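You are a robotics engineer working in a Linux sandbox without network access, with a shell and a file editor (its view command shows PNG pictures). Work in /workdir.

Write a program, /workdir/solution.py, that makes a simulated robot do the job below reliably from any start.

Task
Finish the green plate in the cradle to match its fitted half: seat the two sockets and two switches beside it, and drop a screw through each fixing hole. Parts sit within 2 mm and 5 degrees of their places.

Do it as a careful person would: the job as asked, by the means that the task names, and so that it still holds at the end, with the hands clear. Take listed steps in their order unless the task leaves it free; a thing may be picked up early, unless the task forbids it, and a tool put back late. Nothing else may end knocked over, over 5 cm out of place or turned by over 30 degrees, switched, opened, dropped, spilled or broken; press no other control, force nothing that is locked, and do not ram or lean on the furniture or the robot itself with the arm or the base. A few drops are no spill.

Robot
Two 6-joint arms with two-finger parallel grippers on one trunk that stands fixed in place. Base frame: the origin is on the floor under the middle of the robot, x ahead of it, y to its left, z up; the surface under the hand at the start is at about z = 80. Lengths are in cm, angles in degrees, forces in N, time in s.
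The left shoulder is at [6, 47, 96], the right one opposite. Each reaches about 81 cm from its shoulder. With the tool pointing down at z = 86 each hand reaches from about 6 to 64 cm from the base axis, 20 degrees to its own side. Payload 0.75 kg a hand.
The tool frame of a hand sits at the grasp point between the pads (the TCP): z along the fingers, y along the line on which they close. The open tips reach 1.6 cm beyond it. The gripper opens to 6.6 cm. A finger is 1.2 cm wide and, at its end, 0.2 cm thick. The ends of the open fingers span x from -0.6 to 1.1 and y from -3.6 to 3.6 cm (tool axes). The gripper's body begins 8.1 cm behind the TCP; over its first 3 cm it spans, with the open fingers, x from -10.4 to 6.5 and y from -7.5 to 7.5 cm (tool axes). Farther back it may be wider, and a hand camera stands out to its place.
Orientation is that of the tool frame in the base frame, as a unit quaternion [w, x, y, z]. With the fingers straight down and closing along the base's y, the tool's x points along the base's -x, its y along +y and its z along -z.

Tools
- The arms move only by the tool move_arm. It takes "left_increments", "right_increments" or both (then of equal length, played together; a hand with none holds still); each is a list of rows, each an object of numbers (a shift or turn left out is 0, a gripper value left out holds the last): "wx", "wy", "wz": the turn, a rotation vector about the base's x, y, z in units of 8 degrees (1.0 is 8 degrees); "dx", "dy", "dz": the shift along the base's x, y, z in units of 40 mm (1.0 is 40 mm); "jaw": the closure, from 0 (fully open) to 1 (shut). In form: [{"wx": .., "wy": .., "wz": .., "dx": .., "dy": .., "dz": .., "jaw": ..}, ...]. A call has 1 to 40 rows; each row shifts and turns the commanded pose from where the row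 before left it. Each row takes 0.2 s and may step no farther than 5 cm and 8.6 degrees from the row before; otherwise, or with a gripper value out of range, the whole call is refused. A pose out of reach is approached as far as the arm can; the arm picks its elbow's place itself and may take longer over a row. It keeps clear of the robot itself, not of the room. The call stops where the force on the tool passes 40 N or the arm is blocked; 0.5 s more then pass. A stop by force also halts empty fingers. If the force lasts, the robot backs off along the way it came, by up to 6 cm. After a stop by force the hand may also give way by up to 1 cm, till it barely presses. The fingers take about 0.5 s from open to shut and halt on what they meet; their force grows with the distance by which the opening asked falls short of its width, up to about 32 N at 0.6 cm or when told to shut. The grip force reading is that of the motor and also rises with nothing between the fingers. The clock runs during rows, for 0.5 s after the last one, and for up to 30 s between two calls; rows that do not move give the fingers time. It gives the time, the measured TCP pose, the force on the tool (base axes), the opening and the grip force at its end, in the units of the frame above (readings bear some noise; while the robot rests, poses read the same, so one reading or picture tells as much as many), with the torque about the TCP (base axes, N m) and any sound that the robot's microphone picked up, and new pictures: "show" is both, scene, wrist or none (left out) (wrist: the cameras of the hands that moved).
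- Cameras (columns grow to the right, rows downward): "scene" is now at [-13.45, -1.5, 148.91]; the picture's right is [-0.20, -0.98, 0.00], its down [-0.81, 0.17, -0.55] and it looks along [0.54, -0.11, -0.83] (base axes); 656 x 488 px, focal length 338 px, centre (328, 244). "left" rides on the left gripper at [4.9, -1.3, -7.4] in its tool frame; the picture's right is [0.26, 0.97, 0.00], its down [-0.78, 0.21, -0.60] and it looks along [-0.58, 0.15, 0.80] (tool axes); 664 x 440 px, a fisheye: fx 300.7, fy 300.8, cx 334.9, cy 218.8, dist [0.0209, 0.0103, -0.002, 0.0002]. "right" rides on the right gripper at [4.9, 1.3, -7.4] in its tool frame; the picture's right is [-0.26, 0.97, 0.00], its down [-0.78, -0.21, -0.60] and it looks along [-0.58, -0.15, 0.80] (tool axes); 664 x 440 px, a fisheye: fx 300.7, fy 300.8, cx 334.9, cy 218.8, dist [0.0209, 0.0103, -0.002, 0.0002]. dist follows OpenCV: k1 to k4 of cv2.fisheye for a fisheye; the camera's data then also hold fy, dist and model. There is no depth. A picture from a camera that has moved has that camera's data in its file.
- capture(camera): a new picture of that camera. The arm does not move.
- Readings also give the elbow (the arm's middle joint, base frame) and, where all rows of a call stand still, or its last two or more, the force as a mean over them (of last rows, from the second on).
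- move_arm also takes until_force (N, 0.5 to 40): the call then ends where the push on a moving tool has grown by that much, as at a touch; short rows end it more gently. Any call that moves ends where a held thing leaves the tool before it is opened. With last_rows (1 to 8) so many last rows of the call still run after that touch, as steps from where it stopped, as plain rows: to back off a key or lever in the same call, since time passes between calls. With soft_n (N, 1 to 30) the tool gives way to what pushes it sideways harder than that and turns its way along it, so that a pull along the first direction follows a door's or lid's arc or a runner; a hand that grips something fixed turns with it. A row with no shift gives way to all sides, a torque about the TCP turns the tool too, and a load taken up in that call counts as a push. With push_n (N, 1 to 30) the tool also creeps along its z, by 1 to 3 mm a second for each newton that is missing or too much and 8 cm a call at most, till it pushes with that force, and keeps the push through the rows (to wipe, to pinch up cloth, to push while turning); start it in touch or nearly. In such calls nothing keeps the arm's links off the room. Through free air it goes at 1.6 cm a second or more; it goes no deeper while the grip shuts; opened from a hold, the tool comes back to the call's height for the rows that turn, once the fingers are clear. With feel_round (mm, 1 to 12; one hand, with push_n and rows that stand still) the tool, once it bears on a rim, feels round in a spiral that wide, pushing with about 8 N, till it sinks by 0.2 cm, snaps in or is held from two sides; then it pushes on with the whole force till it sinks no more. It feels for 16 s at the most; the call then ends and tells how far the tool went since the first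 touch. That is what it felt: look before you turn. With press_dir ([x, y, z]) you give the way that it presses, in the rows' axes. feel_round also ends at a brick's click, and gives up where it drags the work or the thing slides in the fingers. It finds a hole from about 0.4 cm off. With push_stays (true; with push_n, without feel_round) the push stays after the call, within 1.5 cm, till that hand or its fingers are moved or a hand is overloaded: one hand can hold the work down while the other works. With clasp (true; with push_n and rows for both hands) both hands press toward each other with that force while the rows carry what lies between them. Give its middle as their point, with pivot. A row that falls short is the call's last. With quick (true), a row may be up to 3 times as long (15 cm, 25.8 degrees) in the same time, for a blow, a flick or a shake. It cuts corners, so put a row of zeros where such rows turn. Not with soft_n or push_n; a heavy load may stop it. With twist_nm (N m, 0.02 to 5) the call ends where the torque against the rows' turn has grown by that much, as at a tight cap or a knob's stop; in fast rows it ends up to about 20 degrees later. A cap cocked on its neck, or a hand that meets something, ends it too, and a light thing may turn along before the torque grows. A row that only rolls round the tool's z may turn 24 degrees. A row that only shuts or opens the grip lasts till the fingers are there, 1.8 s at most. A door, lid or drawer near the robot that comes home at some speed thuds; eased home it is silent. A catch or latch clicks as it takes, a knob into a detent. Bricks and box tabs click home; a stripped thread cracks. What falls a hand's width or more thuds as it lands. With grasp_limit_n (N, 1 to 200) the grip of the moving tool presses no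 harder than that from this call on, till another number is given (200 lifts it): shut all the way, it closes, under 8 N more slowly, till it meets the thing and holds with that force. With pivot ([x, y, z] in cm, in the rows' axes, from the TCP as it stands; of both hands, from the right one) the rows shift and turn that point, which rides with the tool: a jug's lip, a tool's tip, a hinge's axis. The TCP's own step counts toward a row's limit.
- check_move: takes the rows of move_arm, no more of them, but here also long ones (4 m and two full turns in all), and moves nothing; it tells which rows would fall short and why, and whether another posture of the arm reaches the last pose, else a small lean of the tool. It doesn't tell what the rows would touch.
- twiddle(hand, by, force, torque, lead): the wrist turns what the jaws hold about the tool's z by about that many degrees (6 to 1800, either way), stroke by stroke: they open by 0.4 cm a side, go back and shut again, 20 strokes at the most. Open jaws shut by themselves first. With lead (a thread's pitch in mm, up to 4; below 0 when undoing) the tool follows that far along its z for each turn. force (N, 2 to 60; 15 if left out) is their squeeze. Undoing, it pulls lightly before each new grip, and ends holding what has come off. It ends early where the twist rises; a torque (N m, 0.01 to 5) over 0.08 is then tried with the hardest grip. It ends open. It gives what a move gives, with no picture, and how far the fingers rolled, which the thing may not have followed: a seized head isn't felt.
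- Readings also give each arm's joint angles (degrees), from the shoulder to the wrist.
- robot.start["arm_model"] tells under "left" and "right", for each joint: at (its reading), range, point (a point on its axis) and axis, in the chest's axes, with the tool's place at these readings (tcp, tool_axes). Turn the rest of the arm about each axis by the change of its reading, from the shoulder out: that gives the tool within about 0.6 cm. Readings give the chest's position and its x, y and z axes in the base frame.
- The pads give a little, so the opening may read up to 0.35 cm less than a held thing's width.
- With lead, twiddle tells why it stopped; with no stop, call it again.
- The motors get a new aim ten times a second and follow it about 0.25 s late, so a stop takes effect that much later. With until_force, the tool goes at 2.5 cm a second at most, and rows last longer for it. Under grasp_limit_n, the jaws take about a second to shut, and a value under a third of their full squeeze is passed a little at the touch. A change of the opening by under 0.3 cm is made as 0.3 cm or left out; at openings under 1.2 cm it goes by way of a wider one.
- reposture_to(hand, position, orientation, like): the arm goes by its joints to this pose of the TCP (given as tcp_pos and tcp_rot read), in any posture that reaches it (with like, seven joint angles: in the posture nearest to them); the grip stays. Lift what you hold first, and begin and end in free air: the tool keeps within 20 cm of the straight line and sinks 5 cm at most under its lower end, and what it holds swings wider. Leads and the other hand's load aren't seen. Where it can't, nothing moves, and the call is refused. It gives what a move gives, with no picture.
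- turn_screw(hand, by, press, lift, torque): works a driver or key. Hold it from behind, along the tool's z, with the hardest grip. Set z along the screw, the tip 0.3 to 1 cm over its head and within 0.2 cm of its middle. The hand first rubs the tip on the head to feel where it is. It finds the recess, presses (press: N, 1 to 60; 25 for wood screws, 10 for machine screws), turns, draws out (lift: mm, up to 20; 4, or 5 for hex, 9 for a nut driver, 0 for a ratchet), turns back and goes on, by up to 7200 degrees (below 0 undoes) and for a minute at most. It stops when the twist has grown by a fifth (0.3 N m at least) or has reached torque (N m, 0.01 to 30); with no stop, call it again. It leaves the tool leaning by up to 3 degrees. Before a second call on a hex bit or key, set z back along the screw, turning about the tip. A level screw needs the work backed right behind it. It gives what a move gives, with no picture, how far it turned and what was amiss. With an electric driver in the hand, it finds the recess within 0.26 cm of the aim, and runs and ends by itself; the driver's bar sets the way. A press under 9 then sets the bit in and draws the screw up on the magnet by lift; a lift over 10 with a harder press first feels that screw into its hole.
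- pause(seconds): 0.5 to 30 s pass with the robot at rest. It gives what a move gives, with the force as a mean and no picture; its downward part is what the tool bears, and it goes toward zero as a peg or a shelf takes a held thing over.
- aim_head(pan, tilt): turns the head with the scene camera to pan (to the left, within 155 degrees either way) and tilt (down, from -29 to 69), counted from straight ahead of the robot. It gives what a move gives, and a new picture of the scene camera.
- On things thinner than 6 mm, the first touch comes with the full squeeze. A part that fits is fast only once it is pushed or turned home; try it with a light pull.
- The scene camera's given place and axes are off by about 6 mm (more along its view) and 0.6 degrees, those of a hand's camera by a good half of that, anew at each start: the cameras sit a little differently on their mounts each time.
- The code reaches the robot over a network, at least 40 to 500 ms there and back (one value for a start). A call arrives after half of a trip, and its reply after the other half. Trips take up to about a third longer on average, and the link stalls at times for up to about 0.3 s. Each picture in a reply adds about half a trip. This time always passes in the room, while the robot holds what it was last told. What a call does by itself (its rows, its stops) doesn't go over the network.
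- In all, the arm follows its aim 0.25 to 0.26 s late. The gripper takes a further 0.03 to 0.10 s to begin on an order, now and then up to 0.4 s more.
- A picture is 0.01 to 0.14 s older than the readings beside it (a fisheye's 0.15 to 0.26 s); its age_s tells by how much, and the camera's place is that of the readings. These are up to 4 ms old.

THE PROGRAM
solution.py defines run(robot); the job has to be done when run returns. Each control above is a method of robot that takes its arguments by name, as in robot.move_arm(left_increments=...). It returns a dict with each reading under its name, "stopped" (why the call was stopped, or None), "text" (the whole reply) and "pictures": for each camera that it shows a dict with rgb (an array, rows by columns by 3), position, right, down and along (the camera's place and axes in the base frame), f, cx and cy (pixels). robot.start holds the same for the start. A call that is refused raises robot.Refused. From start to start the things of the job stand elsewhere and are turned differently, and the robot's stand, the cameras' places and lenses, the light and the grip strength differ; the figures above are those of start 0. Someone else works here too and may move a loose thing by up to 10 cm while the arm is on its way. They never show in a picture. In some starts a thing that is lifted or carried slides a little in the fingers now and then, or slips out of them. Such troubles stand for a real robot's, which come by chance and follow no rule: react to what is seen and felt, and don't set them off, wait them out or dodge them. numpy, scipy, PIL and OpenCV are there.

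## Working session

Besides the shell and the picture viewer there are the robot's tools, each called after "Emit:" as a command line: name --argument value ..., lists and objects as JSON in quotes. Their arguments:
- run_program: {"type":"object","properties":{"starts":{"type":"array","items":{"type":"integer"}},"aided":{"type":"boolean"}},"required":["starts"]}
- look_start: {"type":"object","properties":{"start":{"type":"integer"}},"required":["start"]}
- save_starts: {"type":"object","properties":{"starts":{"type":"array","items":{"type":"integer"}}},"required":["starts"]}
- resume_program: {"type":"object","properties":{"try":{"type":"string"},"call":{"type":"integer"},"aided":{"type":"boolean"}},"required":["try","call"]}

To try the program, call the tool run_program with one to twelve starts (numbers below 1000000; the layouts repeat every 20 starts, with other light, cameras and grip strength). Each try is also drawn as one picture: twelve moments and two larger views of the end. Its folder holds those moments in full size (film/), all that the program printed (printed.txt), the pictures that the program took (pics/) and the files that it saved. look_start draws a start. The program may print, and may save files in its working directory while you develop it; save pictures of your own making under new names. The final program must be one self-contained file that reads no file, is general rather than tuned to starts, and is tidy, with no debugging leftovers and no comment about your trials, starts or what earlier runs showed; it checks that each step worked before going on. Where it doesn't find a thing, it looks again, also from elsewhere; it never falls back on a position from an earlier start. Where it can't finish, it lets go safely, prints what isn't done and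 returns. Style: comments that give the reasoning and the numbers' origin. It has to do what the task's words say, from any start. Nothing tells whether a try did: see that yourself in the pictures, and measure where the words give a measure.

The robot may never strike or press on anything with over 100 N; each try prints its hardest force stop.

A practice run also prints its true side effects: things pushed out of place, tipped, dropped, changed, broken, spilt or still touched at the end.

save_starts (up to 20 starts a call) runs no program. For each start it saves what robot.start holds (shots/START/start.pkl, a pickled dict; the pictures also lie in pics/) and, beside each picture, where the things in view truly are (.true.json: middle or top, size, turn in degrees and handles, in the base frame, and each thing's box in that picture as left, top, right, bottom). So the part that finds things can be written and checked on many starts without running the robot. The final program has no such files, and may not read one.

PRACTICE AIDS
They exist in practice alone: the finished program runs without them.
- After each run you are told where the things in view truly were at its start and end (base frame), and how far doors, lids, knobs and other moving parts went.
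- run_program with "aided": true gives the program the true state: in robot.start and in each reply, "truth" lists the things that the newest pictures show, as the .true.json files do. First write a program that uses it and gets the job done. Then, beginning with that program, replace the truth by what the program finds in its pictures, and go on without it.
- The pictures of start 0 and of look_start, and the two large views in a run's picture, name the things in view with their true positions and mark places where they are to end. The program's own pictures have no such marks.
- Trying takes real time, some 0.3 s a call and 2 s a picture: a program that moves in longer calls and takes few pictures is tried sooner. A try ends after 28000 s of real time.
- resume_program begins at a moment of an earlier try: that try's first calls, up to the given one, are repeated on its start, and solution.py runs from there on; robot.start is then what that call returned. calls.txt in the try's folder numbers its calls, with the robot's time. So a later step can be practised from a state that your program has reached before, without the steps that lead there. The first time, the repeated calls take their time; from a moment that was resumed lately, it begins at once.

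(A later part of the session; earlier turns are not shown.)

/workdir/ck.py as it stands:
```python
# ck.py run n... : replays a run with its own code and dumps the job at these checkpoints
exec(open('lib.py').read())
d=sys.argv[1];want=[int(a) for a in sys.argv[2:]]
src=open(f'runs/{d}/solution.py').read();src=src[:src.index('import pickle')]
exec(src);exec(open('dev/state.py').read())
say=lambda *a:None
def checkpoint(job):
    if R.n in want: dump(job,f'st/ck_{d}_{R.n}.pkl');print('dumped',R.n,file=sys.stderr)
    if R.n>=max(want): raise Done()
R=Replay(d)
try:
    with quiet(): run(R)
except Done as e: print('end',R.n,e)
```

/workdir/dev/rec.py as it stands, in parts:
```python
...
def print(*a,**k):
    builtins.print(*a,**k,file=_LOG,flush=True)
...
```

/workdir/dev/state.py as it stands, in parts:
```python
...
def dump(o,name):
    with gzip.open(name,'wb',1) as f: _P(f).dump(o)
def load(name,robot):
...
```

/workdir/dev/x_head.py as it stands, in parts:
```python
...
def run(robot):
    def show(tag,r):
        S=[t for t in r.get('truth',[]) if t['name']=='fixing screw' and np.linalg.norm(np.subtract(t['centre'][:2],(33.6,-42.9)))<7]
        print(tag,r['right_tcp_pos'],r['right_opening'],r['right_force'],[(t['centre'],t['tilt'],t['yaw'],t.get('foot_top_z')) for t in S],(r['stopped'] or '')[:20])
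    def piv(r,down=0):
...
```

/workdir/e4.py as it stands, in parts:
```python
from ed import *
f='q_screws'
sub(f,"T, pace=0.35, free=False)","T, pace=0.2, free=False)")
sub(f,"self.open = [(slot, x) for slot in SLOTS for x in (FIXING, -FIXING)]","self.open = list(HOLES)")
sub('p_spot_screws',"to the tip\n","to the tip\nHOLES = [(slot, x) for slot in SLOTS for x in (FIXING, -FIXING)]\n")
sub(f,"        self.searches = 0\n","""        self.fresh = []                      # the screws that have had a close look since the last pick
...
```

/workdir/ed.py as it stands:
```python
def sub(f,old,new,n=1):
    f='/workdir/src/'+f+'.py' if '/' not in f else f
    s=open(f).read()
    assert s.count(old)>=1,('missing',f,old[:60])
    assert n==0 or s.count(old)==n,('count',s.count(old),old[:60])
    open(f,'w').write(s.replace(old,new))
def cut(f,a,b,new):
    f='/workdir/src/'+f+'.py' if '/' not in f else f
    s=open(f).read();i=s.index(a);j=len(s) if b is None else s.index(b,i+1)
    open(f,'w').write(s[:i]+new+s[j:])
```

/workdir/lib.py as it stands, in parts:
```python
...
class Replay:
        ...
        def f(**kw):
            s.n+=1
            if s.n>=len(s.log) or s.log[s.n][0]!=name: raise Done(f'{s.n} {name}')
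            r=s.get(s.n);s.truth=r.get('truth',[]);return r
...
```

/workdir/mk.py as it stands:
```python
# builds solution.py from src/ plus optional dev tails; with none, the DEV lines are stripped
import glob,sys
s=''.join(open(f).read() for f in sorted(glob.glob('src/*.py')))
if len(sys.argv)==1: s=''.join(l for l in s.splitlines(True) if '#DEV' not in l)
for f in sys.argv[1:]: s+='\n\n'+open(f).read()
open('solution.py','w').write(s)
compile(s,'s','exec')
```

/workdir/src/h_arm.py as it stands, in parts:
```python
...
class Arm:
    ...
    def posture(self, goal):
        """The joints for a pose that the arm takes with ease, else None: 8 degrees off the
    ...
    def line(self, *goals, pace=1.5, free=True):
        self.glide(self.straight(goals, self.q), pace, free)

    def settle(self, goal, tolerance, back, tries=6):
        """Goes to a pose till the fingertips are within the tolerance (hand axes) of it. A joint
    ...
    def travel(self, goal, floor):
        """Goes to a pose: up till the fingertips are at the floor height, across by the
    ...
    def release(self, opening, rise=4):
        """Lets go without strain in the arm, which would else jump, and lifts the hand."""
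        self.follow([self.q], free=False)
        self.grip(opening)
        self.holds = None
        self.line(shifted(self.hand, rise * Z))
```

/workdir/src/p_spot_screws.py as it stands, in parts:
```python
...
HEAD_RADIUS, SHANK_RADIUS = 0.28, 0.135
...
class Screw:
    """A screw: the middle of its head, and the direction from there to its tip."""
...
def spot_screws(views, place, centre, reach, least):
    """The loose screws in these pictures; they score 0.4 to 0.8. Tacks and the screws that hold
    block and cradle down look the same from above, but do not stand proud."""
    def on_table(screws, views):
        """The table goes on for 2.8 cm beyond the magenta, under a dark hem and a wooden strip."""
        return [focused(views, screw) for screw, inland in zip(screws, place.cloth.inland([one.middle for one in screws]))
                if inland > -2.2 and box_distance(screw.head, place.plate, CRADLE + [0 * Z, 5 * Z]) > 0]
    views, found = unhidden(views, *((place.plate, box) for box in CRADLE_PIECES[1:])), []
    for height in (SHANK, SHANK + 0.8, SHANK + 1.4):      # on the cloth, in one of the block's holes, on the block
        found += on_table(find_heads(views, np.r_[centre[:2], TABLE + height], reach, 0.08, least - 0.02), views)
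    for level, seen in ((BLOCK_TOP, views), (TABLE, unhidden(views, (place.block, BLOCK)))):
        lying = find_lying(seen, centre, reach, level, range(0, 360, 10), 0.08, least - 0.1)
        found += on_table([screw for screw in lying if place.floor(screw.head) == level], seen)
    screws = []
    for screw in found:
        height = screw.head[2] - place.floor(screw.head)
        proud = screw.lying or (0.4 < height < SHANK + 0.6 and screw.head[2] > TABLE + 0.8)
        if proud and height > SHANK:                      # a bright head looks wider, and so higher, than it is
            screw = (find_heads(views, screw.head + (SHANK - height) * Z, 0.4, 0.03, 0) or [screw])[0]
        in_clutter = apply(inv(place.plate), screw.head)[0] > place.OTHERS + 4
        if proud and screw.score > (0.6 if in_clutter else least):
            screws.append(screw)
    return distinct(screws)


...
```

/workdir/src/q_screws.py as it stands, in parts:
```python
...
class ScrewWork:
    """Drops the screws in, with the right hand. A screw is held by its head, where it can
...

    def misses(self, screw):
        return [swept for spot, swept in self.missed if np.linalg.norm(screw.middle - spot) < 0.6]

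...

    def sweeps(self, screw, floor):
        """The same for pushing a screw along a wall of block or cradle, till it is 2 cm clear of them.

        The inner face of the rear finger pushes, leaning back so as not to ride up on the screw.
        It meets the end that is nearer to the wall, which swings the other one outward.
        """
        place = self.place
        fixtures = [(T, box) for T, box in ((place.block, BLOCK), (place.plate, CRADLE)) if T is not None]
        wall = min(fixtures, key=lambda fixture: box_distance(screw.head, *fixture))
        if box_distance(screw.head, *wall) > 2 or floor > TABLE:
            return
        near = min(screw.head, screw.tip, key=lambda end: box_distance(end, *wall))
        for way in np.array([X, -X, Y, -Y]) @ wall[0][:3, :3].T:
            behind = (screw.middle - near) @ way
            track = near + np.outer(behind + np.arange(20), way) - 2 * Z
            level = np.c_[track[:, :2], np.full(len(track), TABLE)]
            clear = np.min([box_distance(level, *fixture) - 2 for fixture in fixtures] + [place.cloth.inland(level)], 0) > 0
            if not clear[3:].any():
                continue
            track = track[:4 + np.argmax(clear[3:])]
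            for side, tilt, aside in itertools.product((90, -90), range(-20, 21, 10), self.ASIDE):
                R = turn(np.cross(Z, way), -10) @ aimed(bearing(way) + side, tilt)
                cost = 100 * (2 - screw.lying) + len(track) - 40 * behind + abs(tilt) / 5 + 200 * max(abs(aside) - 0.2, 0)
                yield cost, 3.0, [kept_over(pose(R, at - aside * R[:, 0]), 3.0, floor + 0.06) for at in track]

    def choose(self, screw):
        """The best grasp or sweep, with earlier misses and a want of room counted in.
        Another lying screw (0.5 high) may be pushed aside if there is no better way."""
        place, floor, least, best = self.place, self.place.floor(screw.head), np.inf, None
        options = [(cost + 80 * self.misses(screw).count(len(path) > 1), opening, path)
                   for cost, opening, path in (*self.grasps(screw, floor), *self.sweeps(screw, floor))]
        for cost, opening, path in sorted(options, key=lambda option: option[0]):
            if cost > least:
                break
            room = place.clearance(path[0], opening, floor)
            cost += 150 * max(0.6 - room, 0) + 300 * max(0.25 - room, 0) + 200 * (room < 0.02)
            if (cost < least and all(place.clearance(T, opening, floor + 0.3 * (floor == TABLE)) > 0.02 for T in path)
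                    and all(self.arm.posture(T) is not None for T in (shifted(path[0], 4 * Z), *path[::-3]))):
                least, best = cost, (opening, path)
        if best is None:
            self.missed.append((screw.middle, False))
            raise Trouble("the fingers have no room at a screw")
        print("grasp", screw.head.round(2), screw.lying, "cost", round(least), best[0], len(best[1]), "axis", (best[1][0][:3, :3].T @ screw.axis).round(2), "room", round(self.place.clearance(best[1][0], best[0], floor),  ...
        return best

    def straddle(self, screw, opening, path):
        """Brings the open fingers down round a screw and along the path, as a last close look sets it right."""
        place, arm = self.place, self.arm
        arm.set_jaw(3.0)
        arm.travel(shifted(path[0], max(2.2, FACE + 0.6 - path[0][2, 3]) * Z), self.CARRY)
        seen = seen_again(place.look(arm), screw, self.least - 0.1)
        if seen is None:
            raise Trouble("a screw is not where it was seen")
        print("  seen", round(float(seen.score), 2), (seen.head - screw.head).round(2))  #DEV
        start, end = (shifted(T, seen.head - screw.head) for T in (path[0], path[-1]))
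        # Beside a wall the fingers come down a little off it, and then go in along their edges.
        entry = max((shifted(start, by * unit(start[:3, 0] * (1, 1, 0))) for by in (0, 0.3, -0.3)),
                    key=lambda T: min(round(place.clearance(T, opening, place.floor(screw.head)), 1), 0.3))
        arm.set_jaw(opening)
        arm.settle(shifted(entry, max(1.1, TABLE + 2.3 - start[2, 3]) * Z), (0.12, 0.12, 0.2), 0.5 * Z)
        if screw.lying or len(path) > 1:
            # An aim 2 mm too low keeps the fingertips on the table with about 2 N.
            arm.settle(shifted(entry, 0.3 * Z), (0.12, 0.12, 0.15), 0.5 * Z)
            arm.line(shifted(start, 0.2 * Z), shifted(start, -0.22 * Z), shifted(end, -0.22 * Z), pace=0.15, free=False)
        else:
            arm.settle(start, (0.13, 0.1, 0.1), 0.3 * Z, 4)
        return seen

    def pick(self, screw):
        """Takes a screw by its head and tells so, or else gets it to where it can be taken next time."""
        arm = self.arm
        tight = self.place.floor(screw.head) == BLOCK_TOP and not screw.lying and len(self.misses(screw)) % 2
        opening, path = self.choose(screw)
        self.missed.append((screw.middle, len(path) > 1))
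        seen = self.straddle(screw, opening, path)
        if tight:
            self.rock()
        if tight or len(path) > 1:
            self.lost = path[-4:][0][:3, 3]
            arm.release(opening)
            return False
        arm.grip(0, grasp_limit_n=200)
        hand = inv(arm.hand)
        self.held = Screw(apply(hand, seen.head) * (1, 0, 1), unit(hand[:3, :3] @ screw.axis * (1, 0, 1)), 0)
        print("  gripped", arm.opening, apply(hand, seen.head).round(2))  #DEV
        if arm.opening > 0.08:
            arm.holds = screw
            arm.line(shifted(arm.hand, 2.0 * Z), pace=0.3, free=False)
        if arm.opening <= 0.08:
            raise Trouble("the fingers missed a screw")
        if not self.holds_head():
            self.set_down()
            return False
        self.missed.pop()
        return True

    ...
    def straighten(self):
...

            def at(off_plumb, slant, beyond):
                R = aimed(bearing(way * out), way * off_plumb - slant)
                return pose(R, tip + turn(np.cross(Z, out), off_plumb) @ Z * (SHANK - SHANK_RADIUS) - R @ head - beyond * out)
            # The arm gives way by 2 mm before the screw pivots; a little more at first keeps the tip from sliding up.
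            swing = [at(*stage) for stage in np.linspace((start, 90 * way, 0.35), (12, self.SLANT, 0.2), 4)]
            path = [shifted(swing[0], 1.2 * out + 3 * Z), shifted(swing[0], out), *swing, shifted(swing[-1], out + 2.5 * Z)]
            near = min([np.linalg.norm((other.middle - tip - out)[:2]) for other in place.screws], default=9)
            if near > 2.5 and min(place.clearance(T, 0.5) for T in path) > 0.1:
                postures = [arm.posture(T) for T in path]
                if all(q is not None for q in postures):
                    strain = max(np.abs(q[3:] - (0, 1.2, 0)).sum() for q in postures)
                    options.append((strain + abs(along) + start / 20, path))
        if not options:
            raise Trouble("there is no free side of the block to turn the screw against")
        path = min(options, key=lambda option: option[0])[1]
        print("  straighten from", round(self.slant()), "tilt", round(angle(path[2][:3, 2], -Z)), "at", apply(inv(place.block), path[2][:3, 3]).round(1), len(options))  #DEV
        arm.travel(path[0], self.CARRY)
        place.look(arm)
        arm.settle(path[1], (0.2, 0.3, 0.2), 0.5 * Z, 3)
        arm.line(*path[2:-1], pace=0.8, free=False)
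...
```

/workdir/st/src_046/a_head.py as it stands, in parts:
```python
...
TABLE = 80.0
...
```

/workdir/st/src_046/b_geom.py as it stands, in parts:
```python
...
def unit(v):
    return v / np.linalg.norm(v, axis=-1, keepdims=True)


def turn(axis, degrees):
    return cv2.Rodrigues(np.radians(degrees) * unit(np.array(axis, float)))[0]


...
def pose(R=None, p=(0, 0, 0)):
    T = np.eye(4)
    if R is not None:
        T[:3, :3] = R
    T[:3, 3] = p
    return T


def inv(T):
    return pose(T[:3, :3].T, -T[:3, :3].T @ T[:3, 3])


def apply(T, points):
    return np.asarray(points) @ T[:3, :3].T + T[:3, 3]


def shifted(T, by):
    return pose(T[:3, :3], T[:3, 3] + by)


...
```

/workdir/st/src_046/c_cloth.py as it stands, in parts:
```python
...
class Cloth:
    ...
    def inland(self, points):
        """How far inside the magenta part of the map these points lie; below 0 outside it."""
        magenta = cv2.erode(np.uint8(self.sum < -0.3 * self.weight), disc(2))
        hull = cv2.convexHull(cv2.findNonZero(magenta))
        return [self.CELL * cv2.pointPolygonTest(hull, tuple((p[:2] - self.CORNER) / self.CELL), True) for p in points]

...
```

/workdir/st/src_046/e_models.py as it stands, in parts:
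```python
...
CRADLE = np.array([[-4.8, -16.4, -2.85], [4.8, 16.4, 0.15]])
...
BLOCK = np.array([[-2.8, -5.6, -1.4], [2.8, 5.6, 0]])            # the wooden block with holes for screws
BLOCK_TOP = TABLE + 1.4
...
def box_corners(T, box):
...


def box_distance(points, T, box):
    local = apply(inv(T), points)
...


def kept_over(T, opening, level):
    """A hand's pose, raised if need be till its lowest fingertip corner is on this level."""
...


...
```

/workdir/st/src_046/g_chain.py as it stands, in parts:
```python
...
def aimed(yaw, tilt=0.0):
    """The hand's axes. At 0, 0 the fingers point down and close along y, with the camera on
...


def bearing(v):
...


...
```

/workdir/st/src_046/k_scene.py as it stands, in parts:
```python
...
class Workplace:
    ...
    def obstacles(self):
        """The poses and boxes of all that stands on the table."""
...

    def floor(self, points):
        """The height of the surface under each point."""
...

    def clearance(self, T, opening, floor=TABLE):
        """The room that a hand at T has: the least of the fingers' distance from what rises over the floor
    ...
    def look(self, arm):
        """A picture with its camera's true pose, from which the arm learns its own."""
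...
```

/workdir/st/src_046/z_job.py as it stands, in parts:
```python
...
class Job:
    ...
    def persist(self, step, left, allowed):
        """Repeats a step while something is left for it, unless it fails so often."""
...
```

```bash
cd /workdir && python3 - <<'E'
from ed import *
cut('q_screws','    def sweeps(self','    def choose(self','''    def sweeps(self, screw, floor):
        """The same for pushing a screw along a wall of block or cradle and away from it, to where the fingers have room.

        The inner face of the rear finger pushes, leaning back so as not to ride up on the screw. It meets the end
        that is nearer to the wall, which swings the other one outward. A fingertip that is pushed over the cloth
        away from the shoulder jams, so in that way it keeps 2 mm over it, and is less sure to catch the screw.
        """
        place = self.place
        fixtures = [(T, box) for T, box in ((place.block, BLOCK), (place.plate, CRADLE)) if T is not None]
        wall = min(fixtures, key=lambda fixture: box_distance(screw.head, *fixture))
        if box_distance(screw.head, *wall) > 2.5 or floor > TABLE:
            return
        near = min(screw.head, screw.tip, key=lambda end: box_distance(end, *wall))
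        for first, bend in itertools.product(np.array([X, -X, Y, -Y]) @ wall[0][:3, :3].T, (0, 10, -10)):
            behind = (screw.middle - near) @ first
            ways = np.array([turn(Z, bend * np.clip(k - 1, 0, 5)) @ first for k in range(13)])
            track = np.r_[near[:2], TABLE] + (behind - 2.5) * first + np.cumsum(ways, 0) + 1.5 * ways
            outward = (ways @ unit((near - self.arm.chain.shoulder) * (1, 1, 0))).max() > 0.3
            want = np.max([1.6 + 0.45 * (box_corners(T, box)[:, 2].max() - TABLE) - box_distance(track - ways, T, box)
                           for T, box in place.obstacles()] + [-3 * np.array(place.cloth.inland(track))], 0).clip(0)
            for side, tilt, aside in itertools.product((90, -90), range(-30, 31, 10), self.ASIDE):
                R = turn(Y, -10) @ aimed(side, tilt)
                path = [kept_over(pose(turn(Z, bearing(way)), at) @ pose(R, -aside * R[:, 0]), 3.0, floor + 0.06 + 0.35 * outward)
                        for way, at in zip(ways, track)]
                cost = (100 * (2 - screw.lying) + 70 * outward + abs(bend) - 40 * behind + abs(tilt) ** 2 / 40
                        + 200 * max(abs(aside) - 0.2, 0))
                yield from ((cost + count + 50 * want[count - 1], 3.0, path[:count]) for count in (4, 6, 8, 10, 13))

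''')
sub('q_screws','place, floor, least, best = self.place, self.place.floor(screw.head), np.inf, None','place, floor, least, best = self.place, self.under(screw), np.inf, None')
sub('q_screws','place.clearance(T, opening, place.floor(screw.head))','place.clearance(T, opening, self.under(screw))')
sub('q_screws','tight = self.place.floor(screw.head) == BLOCK_TOP','tight = self.under(screw) == BLOCK_TOP')
sub('q_screws','''    def misses(self, screw):''','''    def under(self, screw):
        """The height of what a screw lies or stands on."""
        return round(screw.head[2] - HEAD_RADIUS, 2) if screw.lying else self.place.floor(screw.head)

    def misses(self, screw):''')
sub('q_screws','''        start, end = (shifted(T, seen.head - screw.head) for T in (path[0], path[-1]))
''','''        start, *onward = (shifted(T, seen.head - screw.head) for T in path)
''')
sub('q_screws','''        if screw.lying or len(path) > 1:
''','''        if screw.lying or onward:
''')
sub('q_screws','''            arm.line(shifted(start, 0.2 * Z), shifted(start, -0.22 * Z), shifted(end, -0.22 * Z), pace=0.15, free=False)
        else:
            arm.settle(start, (0.13, 0.1, 0.1), 0.3 * Z, 4)
''','''            arm.line(shifted(start, 0.2 * Z), shifted(start, -0.22 * Z), pace=0.15, free=False)
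        else:
            arm.settle(start, (0.13, 0.1, 0.1), 0.3 * Z, 4)
        if onward:
            arm.line(*(shifted(T, -0.22 * Z) for T in (start, *onward)), pace=0.3, free=False)
''')
sub('p_spot_screws','[screw for screw in lying if place.floor(screw.head) == level]','[screw for screw in lying if place.floor(screw.middle) == level]')
E
grep -n "def inland" -A14 src/c_cloth.py
cat > w10.py <<'E'
exec(open('lib.py').read());exec(open('dev/state.py').read())
rng=np.random.default_rng(0)
for d,n in (('047_start167',328),('047_start169',389)):
    R=Replay(d);J=load(f'st/ck_{d}_{n}.pkl',R);W=J.place;S=J.screws;S.missed=[]
    sc=W.screws[0] if W.screws else Screw(np.array([37.6,-45.35,80.28]),turn(Z,-142)@turn(Y,5)@X,1)
    W.screws=[];t=time.time();o,p=S.choose(sc);print(time.time()-t,[apply(inv(W.plate),T[:3,3]).round(1).tolist() for T in p])
    k=0;rows=[]
    while k<40:
        h=apply(W.plate,(rng.uniform(-9,8),rng.uniform(-35,-5),0));h[2]=80.28;sc=Screw(h,turn(Z,rng.uniform(0,360))@turn(Y,5)@X,1)
        D=np.min([box_distance([sc.head,sc.middle,sc.tip],*f) for f in((W.block,BLOCK),(W.plate,CRADLE))],0)
        if (D<(.25,.14,.1)).any() or D[0]>1.2: continue
        k+=1;f=io.StringIO()
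        try:
            with contextlib.redirect_stdout(f): o,p=S.choose(sc)
            rows.append((int(f.getvalue().split('cost ')[1].split()[0]),len(p)))
        except Trouble: print('none',apply(inv(W.plate),[sc.head,sc.tip]).round(1).tolist())
        S.missed=[]
    print(sorted(rows))
E
time python3 w10.py
```

```text
124:    def inland(self, points):
125-        """How far inside the magenta part of the map these points lie; below 0 outside it."""
126-        magenta = cv2.erode(np.uint8(self.sum < -0.3 * self.weight), disc(2))
127-        hull = cv2.convexHull(cv2.findNonZero(magenta))
128-        return [self.CELL * cv2.pointPolygonTest(hull, tuple((p[:2] - self.CORNER) / self.CELL), True) for p in points]
129-
130-    def expected(self, view, step):
131-        """The map as this view should see it, and where that is known."""
132-        ground = view.ground(step)
133-        at = (ground[..., :2] - self.CORNER) / self.CELL
134-        weight = sample(self.weight, at)
135-        steep = np.linalg.norm(ground - view.eye, axis=-1) < 3.5 * (view.eye[2] - TABLE)
136-        return sample(self.sum, at) / (weight + 1e-9), ((weight > 1e-3) & steep).astype(np.float32)
137-
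138-    def locate(self, view, reach, needed):
grasp [ 25.79 -74.65  80.28] True cost 32 1.6 1 axis [-1.    0.    0.09] room 8.71
0.03972887992858887 [[-16.2, -45.0, -2.8]]
[(64, 1), (66, 1), (75, 1), (77, 1), (77, 1), (83, 6), (84, 1), (91, 1), (102, 1), (102, 6), (103, 1), (106, 6), (106, 8), (107, 6), (110, 10), (113, 1), (115, 10), (117, 13), (118, 1), (143, 8), (151, 6), (158, 1), (158, 6), (159, 8), (160, 6), (162, 6), (166, 8), (172, 1), (175, 13), (176, 10), (177, 1), (187, 6), (194, 10), (195, 10), (197, 6), (208, 13), (228, 8), (238, 10), (242, 6), (261, 13)]
grasp [ 19.99 -14.13  81.2 ] False cost 1 1.6 1 axis [0.34 0.   0.94] room 6.63
0.08159112930297852 [[-17.6, 6.3, -2.1]]
[(32, 1), (53, 1), (56, 1), (72, 1), (79, 1), (80, 1), (80, 6), (93, 6), (94, 6), (95, 6), (96, 13), (97, 13), (100, 13), (106, 1), (106, 6), (109, 6), (118, 8), (122, 1), (129, 1), (137, 8), (140, 1), (140, 8), (144, 1), (147, 6), (150, 6), (153, 6), (156, 10), (159, 6), (160, 10), (167, 8), (176, 13), (202, 6), (216, 8), (227, 8), (233, 6), (247, 6), (256, 10), (266, 8), (269, 8), (346, 4)]
real	2m1.357s
user	1m58.578s
sys	0m0.302s
```

```bash
cd /workdir && python3 - <<'E'
from ed import *
cut('dev/state.py',"CKS={",None,"import json,glob\nCKS={f[15:-5]:json.load(open(f)) for f in glob.glob('/workdir/st/ck_*.json')}\n")
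sub('./ck.py',"print('dumped'","json.dump([e[2]['right_tcp_pos'] for e in R.log[:R.n+1] if 'right_tcp_pos' in e[2]][-1],open(f'st/ck_{d}_{R.n}.json','w'));print('dumped'")
exec(open('lib.py').read());import json
for f in glob.glob('st/ck_047*.pkl'):
    d,n=f[6:-4].rsplit('_',1);R=Replay(d);json.dump([e[2]['right_tcp_pos'] for e in R.log[:int(n)+1] if 'right_tcp_pos' in e[2]][-1],open(f[:-3]+'json','w'))
E
tail -n5 st/ck_*.json; rm st/ck_047_start163_175.json st/ck_047_start167_328.json st/ck_047_start169_423.json
cat > dev/t_wall.py <<'E'
# lays each screw that is picked beside a wall, NLAY times
def main(robot):
    name=resumed(robot);S=J.screws;W=J.place;S.missed=[];rng=np.random.default_rng(SEED);A=S.arm
    _pick=ScrewWork.pick;count=[0];_choose=ScrewWork.choose
    def choose(self,screw):
        o,p=_choose(self,screw);say(robot.n,' ',apply(inv(W.plate),[screw.head,screw.tip])[:,:2].round(1).tolist(),len(p),apply(inv(W.plate),p[-1][:3,3])[:2].round(1) if len(p)>1 else '');return o,p
    ScrewWork.choose=choose
    def pick(self,screw):
        if not _pick(self,screw): return False
        if count[0]>=NLAY: return True
        count[0]+=1
        while True:
            h=apply(W.plate,(rng.uniform(-9,8),rng.uniform(-35,-3),0));h[2]=80
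            D=min(box_distance(h,*f) for f in((W.block,BLOCK),(W.plate,CRADLE)))
            if not .3<D<1.1: continue
            T=pose(aimed(rng.uniform(0,360),rng.uniform(-25,25)),h+2*Z)
            T=shifted(T,(TABLE+.5-min(apply(T,self.held.tip)[2],T[2,3]))*Z)
            if W.clearance(T,1.2)>.15 and min(box_distance(apply(T,self.held.tip),*f) for f in((W.block,BLOCK),(W.plate,CRADLE)))>.2 and all(A.posture(shifted(T,k*Z)) is not None for k in (0,4)): break
        A.travel(shifted(T,3.5*Z),S.CARRY);W.look(A);A.line(T,pace=.4,free=False);A.release(1.2);S.lost=h;S.missed=[];say('LAID');return False
    ScrewWork.pick=pick
    try: J.persist(S.step,lambda:S.open,20)
    except Trouble as e: say('gave up',e)
    say('open',len(S.open))
SEED,NLAY=1,8
E
cat > dev/t_res.py <<'E'
def main(robot):
    name=resumed(robot)
    try: J.persist(J.parts.step,lambda:J.place.empty,6)
    except Trouble as e: say('gave up',e)
    say('empty',len(J.place.empty))
E
python3 mk.py dev/rec.py dev/t_full.py dev/state.py dev/t_res.py
```

```text
Traceback (most recent call last):
  File "<stdin>", line 2, in <module>
  File "/workdir/ed.py", line 9, in cut
    s=open(f).read();i=s.index(a);j=len(s) if b is None else s.index(b,i+1)
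                       ~~~~~~~^^^
ValueError: substring not found
tail: cannot open 'st/ck_*.json' for reading: No such file or directory
rm: cannot remove 'st/ck_047_start163_175.json': No such file or directory
rm: cannot remove 'st/ck_047_start167_328.json': No such file or directory
rm: cannot remove 'st/ck_047_start169_423.json': No such file or directory
```

Emit:
resume_program --try "047_start163" --call 163 --aided true

```text
start 163: the program ran to its end; ended at 396 s after 0 calls; force stops 0; side effects: none; picture: runs/048_start163/film.png
truly, at the start (base frame, cm): six amp socket middle [65.1, -10.7, 81.0], turned -55.0 degrees; piano switch middle [38.6, 5.7, 81.2], turned 29.0 degrees; piano switch middle [46.7, 9.6, 81.2], turned 167.0 degrees; six amp socket middle [46.6, -1.6, 81.0], turned -100.0 degrees; half-fitted plate middle [47.8, -25.0, 82.4], turned -90.0 degrees
truly, at the end (base frame, cm): six amp socket middle [47.8, -36.6, 82.3], turned -89.0 degrees; piano switch middle [47.8, -30.8, 82.5], turned 89.0 degrees; piano switch middle [48.5, -5.6, 80.9], turned -130.0 degrees; six amp socket middle [47.8, -27.3, 82.3], turned -90.0 degrees; half-fitted plate middle [47.8, -25.0, 82.4], turned -90.0 degrees; upturned back box middle [85.1, -12.7, 82.3], turned -143.0 degrees
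truly, parts that move: fan regulator knob turns from 0 (shut) to 240 (open) degrees: 0 at the start, 0 to 0 on the way, 0 at the end; red fan regulator board second rocker turns from -8 (shut) to 8 (open) degrees: -8 at the start, -8 to -8 on the way, -8 at the end; red fan regulator board first rocker turns from -8 (shut) to 8 (open) degrees: -8 at the start, -8 to -8 on the way, -8 at the end
Traceback (most recent call last):
  File "solution.py", line 2585, in run
    try: main(R)
         ~~~~^^^
  File "solution.py", line 2657, in main
    name=resumed(robot)
         ^^^^^^^
NameError: name 'resumed' is not defined
```

```bash
cd /workdir && cat >> dev/state.py <<'E'
import json,glob
def resumed(robot):
    global J
    CKS={f[15:-5]:json.load(open(f)) for f in glob.glob('/workdir/st/ck_*.json')}
    tcp=np.array(robot.start['right_tcp_pos'])
    name=min(CKS,key=lambda k:np.abs(tcp-CKS[k]).max());say(name,tcp-CKS[name])
    robot.start['pictures'].setdefault('scene',{'position':np.array([-13.45,-1.5,148.9])})
    J=load(f'/workdir/st/ck_{name}.pkl',robot)
    for k,v in ScrewWork(J.place).__dict__.items(): J.screws.__dict__.setdefault(k,v)
    return name
E
python3 - <<'E'
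from ed import *
sub('./ck.py',"print('dumped'","json.dump([e[2]['right_tcp_pos'] for e in R.log[:R.n+1] if 'right_tcp_pos' in e[2]][-1],open(f'st/ck_{d}_{R.n}.json','w'));print('dumped'")
exec(open('lib.py').read());import json
for d,n in (('047_start163',163),('047_start167',318),('047_start169',389)):
    R=Replay(d);json.dump([e[2]['right_tcp_pos'] for e in R.log[:int(n)+1] if 'right_tcp_pos' in e[2]][-1],open(f'st/ck_{d}_{n}.json','w'))
E
tail -n5 st/ck_*.json; python3 mk.py dev/rec.py dev/t_full.py dev/state.py dev/t_res.py
```

```text
==> st/ck_047_start163_163.json <==
[43.55, -5.52, 89.42]
==> st/ck_047_start167_318.json <==
[45.45, -41.65, 88.19]
==> st/ck_047_start169_389.json <==
[41.51, -29.44, 88.75]
```

Emit:
resume_program --try "047_start163" --call 163 --aided true

```text
start 163: the program ran to its end; ended at 638 s after 89 calls; force stops 0; side effects: none; picture: runs/049_start163/film.png
truly, at the start (base frame, cm): six amp socket middle [65.1, -10.7, 81.0], turned -55.0 degrees; piano switch middle [38.6, 5.7, 81.2], turned 29.0 degrees; piano switch middle [46.7, 9.6, 81.2], turned 167.0 degrees; six amp socket middle [46.6, -1.6, 81.0], turned -100.0 degrees; half-fitted plate middle [47.8, -25.0, 82.4], turned -90.0 degrees
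truly, at the end (base frame, cm): six amp socket middle [47.8, -36.6, 82.3], turned -89.0 degrees; fixing screw middle [39.0, -52.6, 80.9], turned -162.0 degrees; piano switch middle [47.8, -30.8, 82.5], turned 90.0 degrees; piano switch middle [47.8, -33.1, 82.5], turned 90.0 degrees; six amp socket middle [47.8, -27.3, 82.3], turned -90.0 degrees; half-fitted plate middle [47.8, -25.0, 82.4], turned -90.0 degrees; cover plate middle [66.8, -43.4, 80.1], turned 164.0 degrees; cover plate middle [83.5, -48.2, 84.7], turned -127.0 degrees; narrow varnished back box middle [83.5, -48.2, 82.3], turned -127.0 degrees; upturned back box middle [85.1, -12.7, 82.3], turned -143.0 degrees; fan regulator knob middle [89.5, -19.7, 86.4], turned to 0.0 degrees (shut 0.0, open 240.0); fan regulator board middle [89.5, -19.7, 82.7], turned -143.0 degrees
truly, parts that move: fan regulator knob turns from 0 (shut) to 240 (open) degrees: 0 at the start, 0 to 0 on the way, 0 at the end; red fan regulator board first rocker turns from -8 (shut) to 8 (open) degrees: -8 at the start, -8 to -8 on the way, -8 at the end
047_start163_163 [ 0.   -0.03  0.01]
empty 0
```

```bash
cd /workdir && python3 mk.py dev/rec.py dev/t_full.py dev/state.py dev/t_wall.py
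```

```text
(no output)
```

Emit:
resume_program --try "047_start167" --call 318 --aided true

```text
start 167: the program ran to its end; ended at 1653 s after 319 calls; force stops 0; side effects: none; picture: runs/050_start167/film.png
truly, at the start (base frame, cm): six amp socket middle [54.6, -22.5, 81.0], turned 35.0 degrees; piano switch middle [41.6, -1.3, 81.2], turned -66.0 degrees; piano switch middle [51.0, -8.0, 81.2], turned -166.0 degrees; six amp socket middle [30.7, -15.6, 81.0], turned -83.0 degrees; half-fitted plate middle [42.8, -30.0, 82.4], turned -90.0 degrees
truly, at the end (base frame, cm): six amp socket middle [42.9, -41.7, 82.3], turned -90.0 degrees; fixing screw middle [40.6, -41.7, 82.6], turned 25.0 degrees; fixing screw middle [45.2, -41.7, 82.6], turned 53.0 degrees; piano switch middle [42.8, -35.9, 82.5], turned -90.0 degrees; fixing screw middle [40.5, -38.1, 82.6], turned -116.0 degrees; piano switch middle [42.8, -38.1, 82.5], turned -90.0 degrees; fixing screw middle [40.5, -32.3, 82.6], turned -53.0 degrees; fixing screw middle [45.1, -32.3, 82.6], turned -37.0 degrees; six amp socket middle [42.8, -32.3, 82.3], turned -90.0 degrees; fixing screw middle [40.5, -35.9, 82.6], turned -17.0 degrees; half-fitted plate middle [42.8, -30.0, 82.4], turned -90.0 degrees; cover plate middle [61.8, -48.4, 80.1], turned 164.0 degrees; cover plate middle [78.5, -53.2, 84.7], turned -127.0 degrees; narrow varnished back box middle [78.5, -53.2, 82.3], turned -127.0 degrees
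truly, parts that move: fan regulator knob turns from 0 (shut) to 240 (open) degrees: 0 at the start, 0 to 0 on the way, 0 at the end; red fan regulator board second rocker turns from -8 (shut) to 8 (open) degrees: -8 at the start, -8 to -8 on the way, -8 at the end; red fan regulator board first rocker turns from -8 (shut) to 8 (open) degrees: -8 at the start, -8 to -8 on the way, -8 at the end
047_start167_318 [0. 0. 0.]
10   [[-5.1, -15.4], [-6.4, -16.5]] 10 [-11.2 -22.2]
31   [[-6.7, -18.2], [-5.0, -18.5]] 1 
53   [[5.7, -23.6], [7.3, -23.9]] 1 
LAID
73   [[-6.2, -21.6], [-7.5, -20.6]] 6 [ -9.1 -17.1]
93   [[-7.1, -17.3], [-8.3, -18.5]] 1 
LAID
118   [[-5.5, -8.5], [-6.1, -7.0]] 6 [-8.3 -3.7]
138   [[-7.0, -5.1], [-8.1, -3.8]] 1 
LAID
157   [[-6.3, -20.7], [-7.8, -20.1]] 1 
LAID
181   [[-5.6, -9.6], [-7.3, -9.1]] 1 
LAID
201   [[-6.7, -33.1], [-5.9, -31.6]] 1 
LAID
220   [[0.3, -20.0], [-1.3, -20.4]] 1 
LAID
241   [[2.1, -26.4], [3.3, -25.2]] 1 
LAID
267   [[5.3, -5.8], [7.0, -5.4]] 1 
275 there is no free side of the block to turn the screw against
287   [[6.0, -23.9], [7.7, -24.1]] 1 
open 0
```

```bash
cd /workdir; ls runs | tail -4; grep -v "  look\|state\|settle" runs/050_start167/log.txt | sed -n '/===== 26[0-9]/,$p' | cut -c1-170 | head -30; grep -h "straighten from" runs/047*/log.txt | cut -c1-100; tail -3 solution.py
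```

```text
047_start178
048_start163
049_start163
050_start167
===== 267 0 1
grasp [ 48.15 -35.99  80.28] True cost 145 1.25 1 axis [-1.   -0.    0.09] room 0.25
  seen 0.8 [0.12 0.03 0.  ]
  gripped 0.43 [ 0.49  0.05 -0.04]
Trying again: there is no free side of the block to turn the screw against.
===== 281 0 1
inspect 287 [(0.72, 1, [48.5, -54.1, 80.3])]
===== 287 0 1
grasp [ 48.49 -54.11  80.28] True cost 32 1.6 1 axis [-1.   -0.    0.09] room 4.65
  seen 0.72 [ 0.09 -0.03  0.  ]
  gripped 0.43 [ 0.15 -0.1  -0.26]
  straighten from -85 tilt 40 at [-0.  -6.6  0.1] 12
  held 307 [ 0.3   0.   -0.18] slant 11.0 lean -1.5 score 304 tip moved [-0.11 -0.04  0.15]
  hole [ 0.03 -0.02  0.  ] 0.99
  peck 312 [ 0.03 -0.   -0.21]
    on [-0.   -0.03 -0.48]
    on [ 0.02 -0.03 -0.73]
    on [ 0.06 -0.01 -0.87]
cpu 42 MB 237
  straighten from -10 tilt 32 at [ 0.   7.  -0.3] 6
  straighten from 46 tilt 50 at [ 0.  -6.8  0.2] 18
  straighten from 30 tilt 50 at [ 0.  -6.8  0.2] 18
  straighten from 29 tilt 50 at [ 0.  -6.8  0.2] 18
  straighten from 30 tilt 50 at [ 0.  -6.6  0.5] 18
  straighten from 85 tilt 50 at [ 0.  -6.6  0.5] 18
  straighten from 35 tilt 32 at [ 0.  -6.5 -0.3] 6
  straighten from 31 tilt 32 at [ 0.  -6.5 -0.3] 6
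  straighten from -95 tilt 40 at [0.  6.6 0.4] 12
  straighten from 96 tilt 50 at [ 0.  -6.7  0.6] 12
  straighten from 54 tilt 50 at [ 0.  -6.3  0.6] 18
  straighten from 85 tilt 50 at [ 0.  -6.6  0.5] 18
  straighten from 85 tilt 50 at [ 0.  -6.5  0.4] 18
  straighten from 86 tilt 50 at [ 0.  -6.8  1. ] 18
  straighten from 85 tilt 50 at [ 0.  -6.6  0.5] 22
  straighten from 85 tilt 50 at [ 0.  -6.6  0.5] 23
  straighten from -85 tilt 40 at [0.  6.6 0.1] 12
  straighten from 34 tilt 50 at [ 0.  -6.7  0.7] 18
  straighten from 85 tilt 50 at [ 0.  -6.7  0.6] 18
  straighten from 31 tilt 50 at [ 0.  -6.6  0.5] 18
  straighten from 85 tilt 50 at [ 0.  -6.6  0.4] 18
  straighten from 40 tilt 50 at [ 0.  -6.5  0.2] 18
    except Trouble as e: say('gave up',e)
    say('open',len(S.open))
SEED,NLAY=1,8
```

Emit:
resume_program --try "047_start169" --call 389 --aided true

```text
start 169: the program ran to its end; ended at 1568 s after 293 calls; force stops 0; side effects: none; picture: runs/051_start169/film.png
truly, at the start (base frame, cm): six amp socket middle [48.6, -3.4, 81.0], turned -93.0 degrees; fixing screw middle [27.2, -33.8, 80.9], turned -66.0 degrees; piano switch middle [29.9, 7.4, 81.2], turned 49.0 degrees; fixing screw middle [26.7, -41.4, 80.9], turned -128.0 degrees; fixing screw middle [27.5, -48.1, 80.9], turned -28.0 degrees; piano switch middle [45.9, 10.6, 81.2], turned -105.0 degrees; six amp socket middle [39.1, 4.1, 81.0], turned -179.0 degrees; fixing screw middle [33.6, -56.8, 80.9], turned 9.0 degrees; half-fitted plate middle [37.8, -20.0, 82.4], turned -90.0 degrees; cover plate middle [56.8, -38.4, 80.1], turned 164.0 degrees
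truly, at the end (base frame, cm): six amp socket middle [37.7, -31.7, 82.3], turned -90.0 degrees; fixing screw middle [35.5, -25.8, 82.6], turned -81.0 degrees; fixing screw middle [40.1, -31.6, 82.6], turned -30.0 degrees; piano switch middle [37.8, -25.9, 82.5], turned 90.0 degrees; fixing screw middle [35.5, -22.3, 82.6], turned -30.0 degrees; piano switch middle [37.8, -28.1, 82.5], turned -90.0 degrees; fixing screw middle [35.4, -31.7, 82.6], turned 71.0 degrees; six amp socket middle [37.8, -22.3, 82.3], turned -91.0 degrees; fixing screw middle [35.5, -28.2, 82.6], turned 30.0 degrees; half-fitted plate middle [37.8, -20.0, 82.4], turned -90.0 degrees; cover plate middle [56.8, -38.4, 80.1], turned 164.0 degrees; cover plate middle [73.5, -43.2, 84.7], turned -127.0 degrees; narrow varnished back box middle [73.5, -43.2, 82.3], turned -127.0 degrees
truly, parts that move: fan regulator knob turns from 0 (shut) to 240 (open) degrees: 0 at the start, 0 to 0 on the way, 0 at the end; red fan regulator board second rocker turns from -8 (shut) to 8 (open) degrees: -8 at the start, -8 to -8 on the way, -8 at the end; red fan regulator board first rocker turns from -8 (shut) to 8 (open) degrees: -8 at the start, -8 to -8 on the way, -8 at the end
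047_start169_389 [ 0.01 -0.01 -0.01]
0   [[-2.7, -18.2], [-1.2, -18.9]] 1 
LAID
20   [[-6.6, -21.1], [-8.1, -20.4]] 1 
LAID
43   [[-5.2, -8.9], [-6.0, -7.4]] 8 [ -9.8 -13.2]
60   [[-8.0, -13.5], [-9.1, -12.2]] 1 
LAID
83   [[-5.6, -9.2], [-7.3, -9.3]] 1 
LAID
106   [[0.9, -20.6], [-0.8, -20.3]] 1 
LAID
126   [[-0.5, -20.3], [-2.0, -19.4]] 10 [-10.2 -20. ]
142   [[-9.2, -19.3], [-7.6, -18.7]] 1 
LAID
163   [[0.5, -32.7], [2.0, -31.8]] 1 
174 the right arm stopped in row 24 (right hand): the held thing left the tool
229 no loose screw was in view
235   [[-13.3, -24.9], [-12.2, -23.7]] 1 
LAID
258   [[1.4, -18.3], [1.1, -20.0]] 1 
open 0
```

```bash
cd /workdir && python3 - <<'E'
from ed import *
sub('q_screws','if near > 2.5 and min(place.clearance(T, 0.5) for T in path) > 0.1:','if min(place.clearance(T, 0.5) for T in path) > 0.1:')
sub('q_screws','(strain + abs(along) + start / 20, path)','(strain + abs(along) + start / 20 + 10 * (near < 2.5), path)')
E
python3 mk.py dev/rec.py dev/t_full.py; cp -r src st/src_051; rm -rf runs/0[12]*/rec*.pkl runs/03*/rec*.pkl
```

```text
(no output)
```

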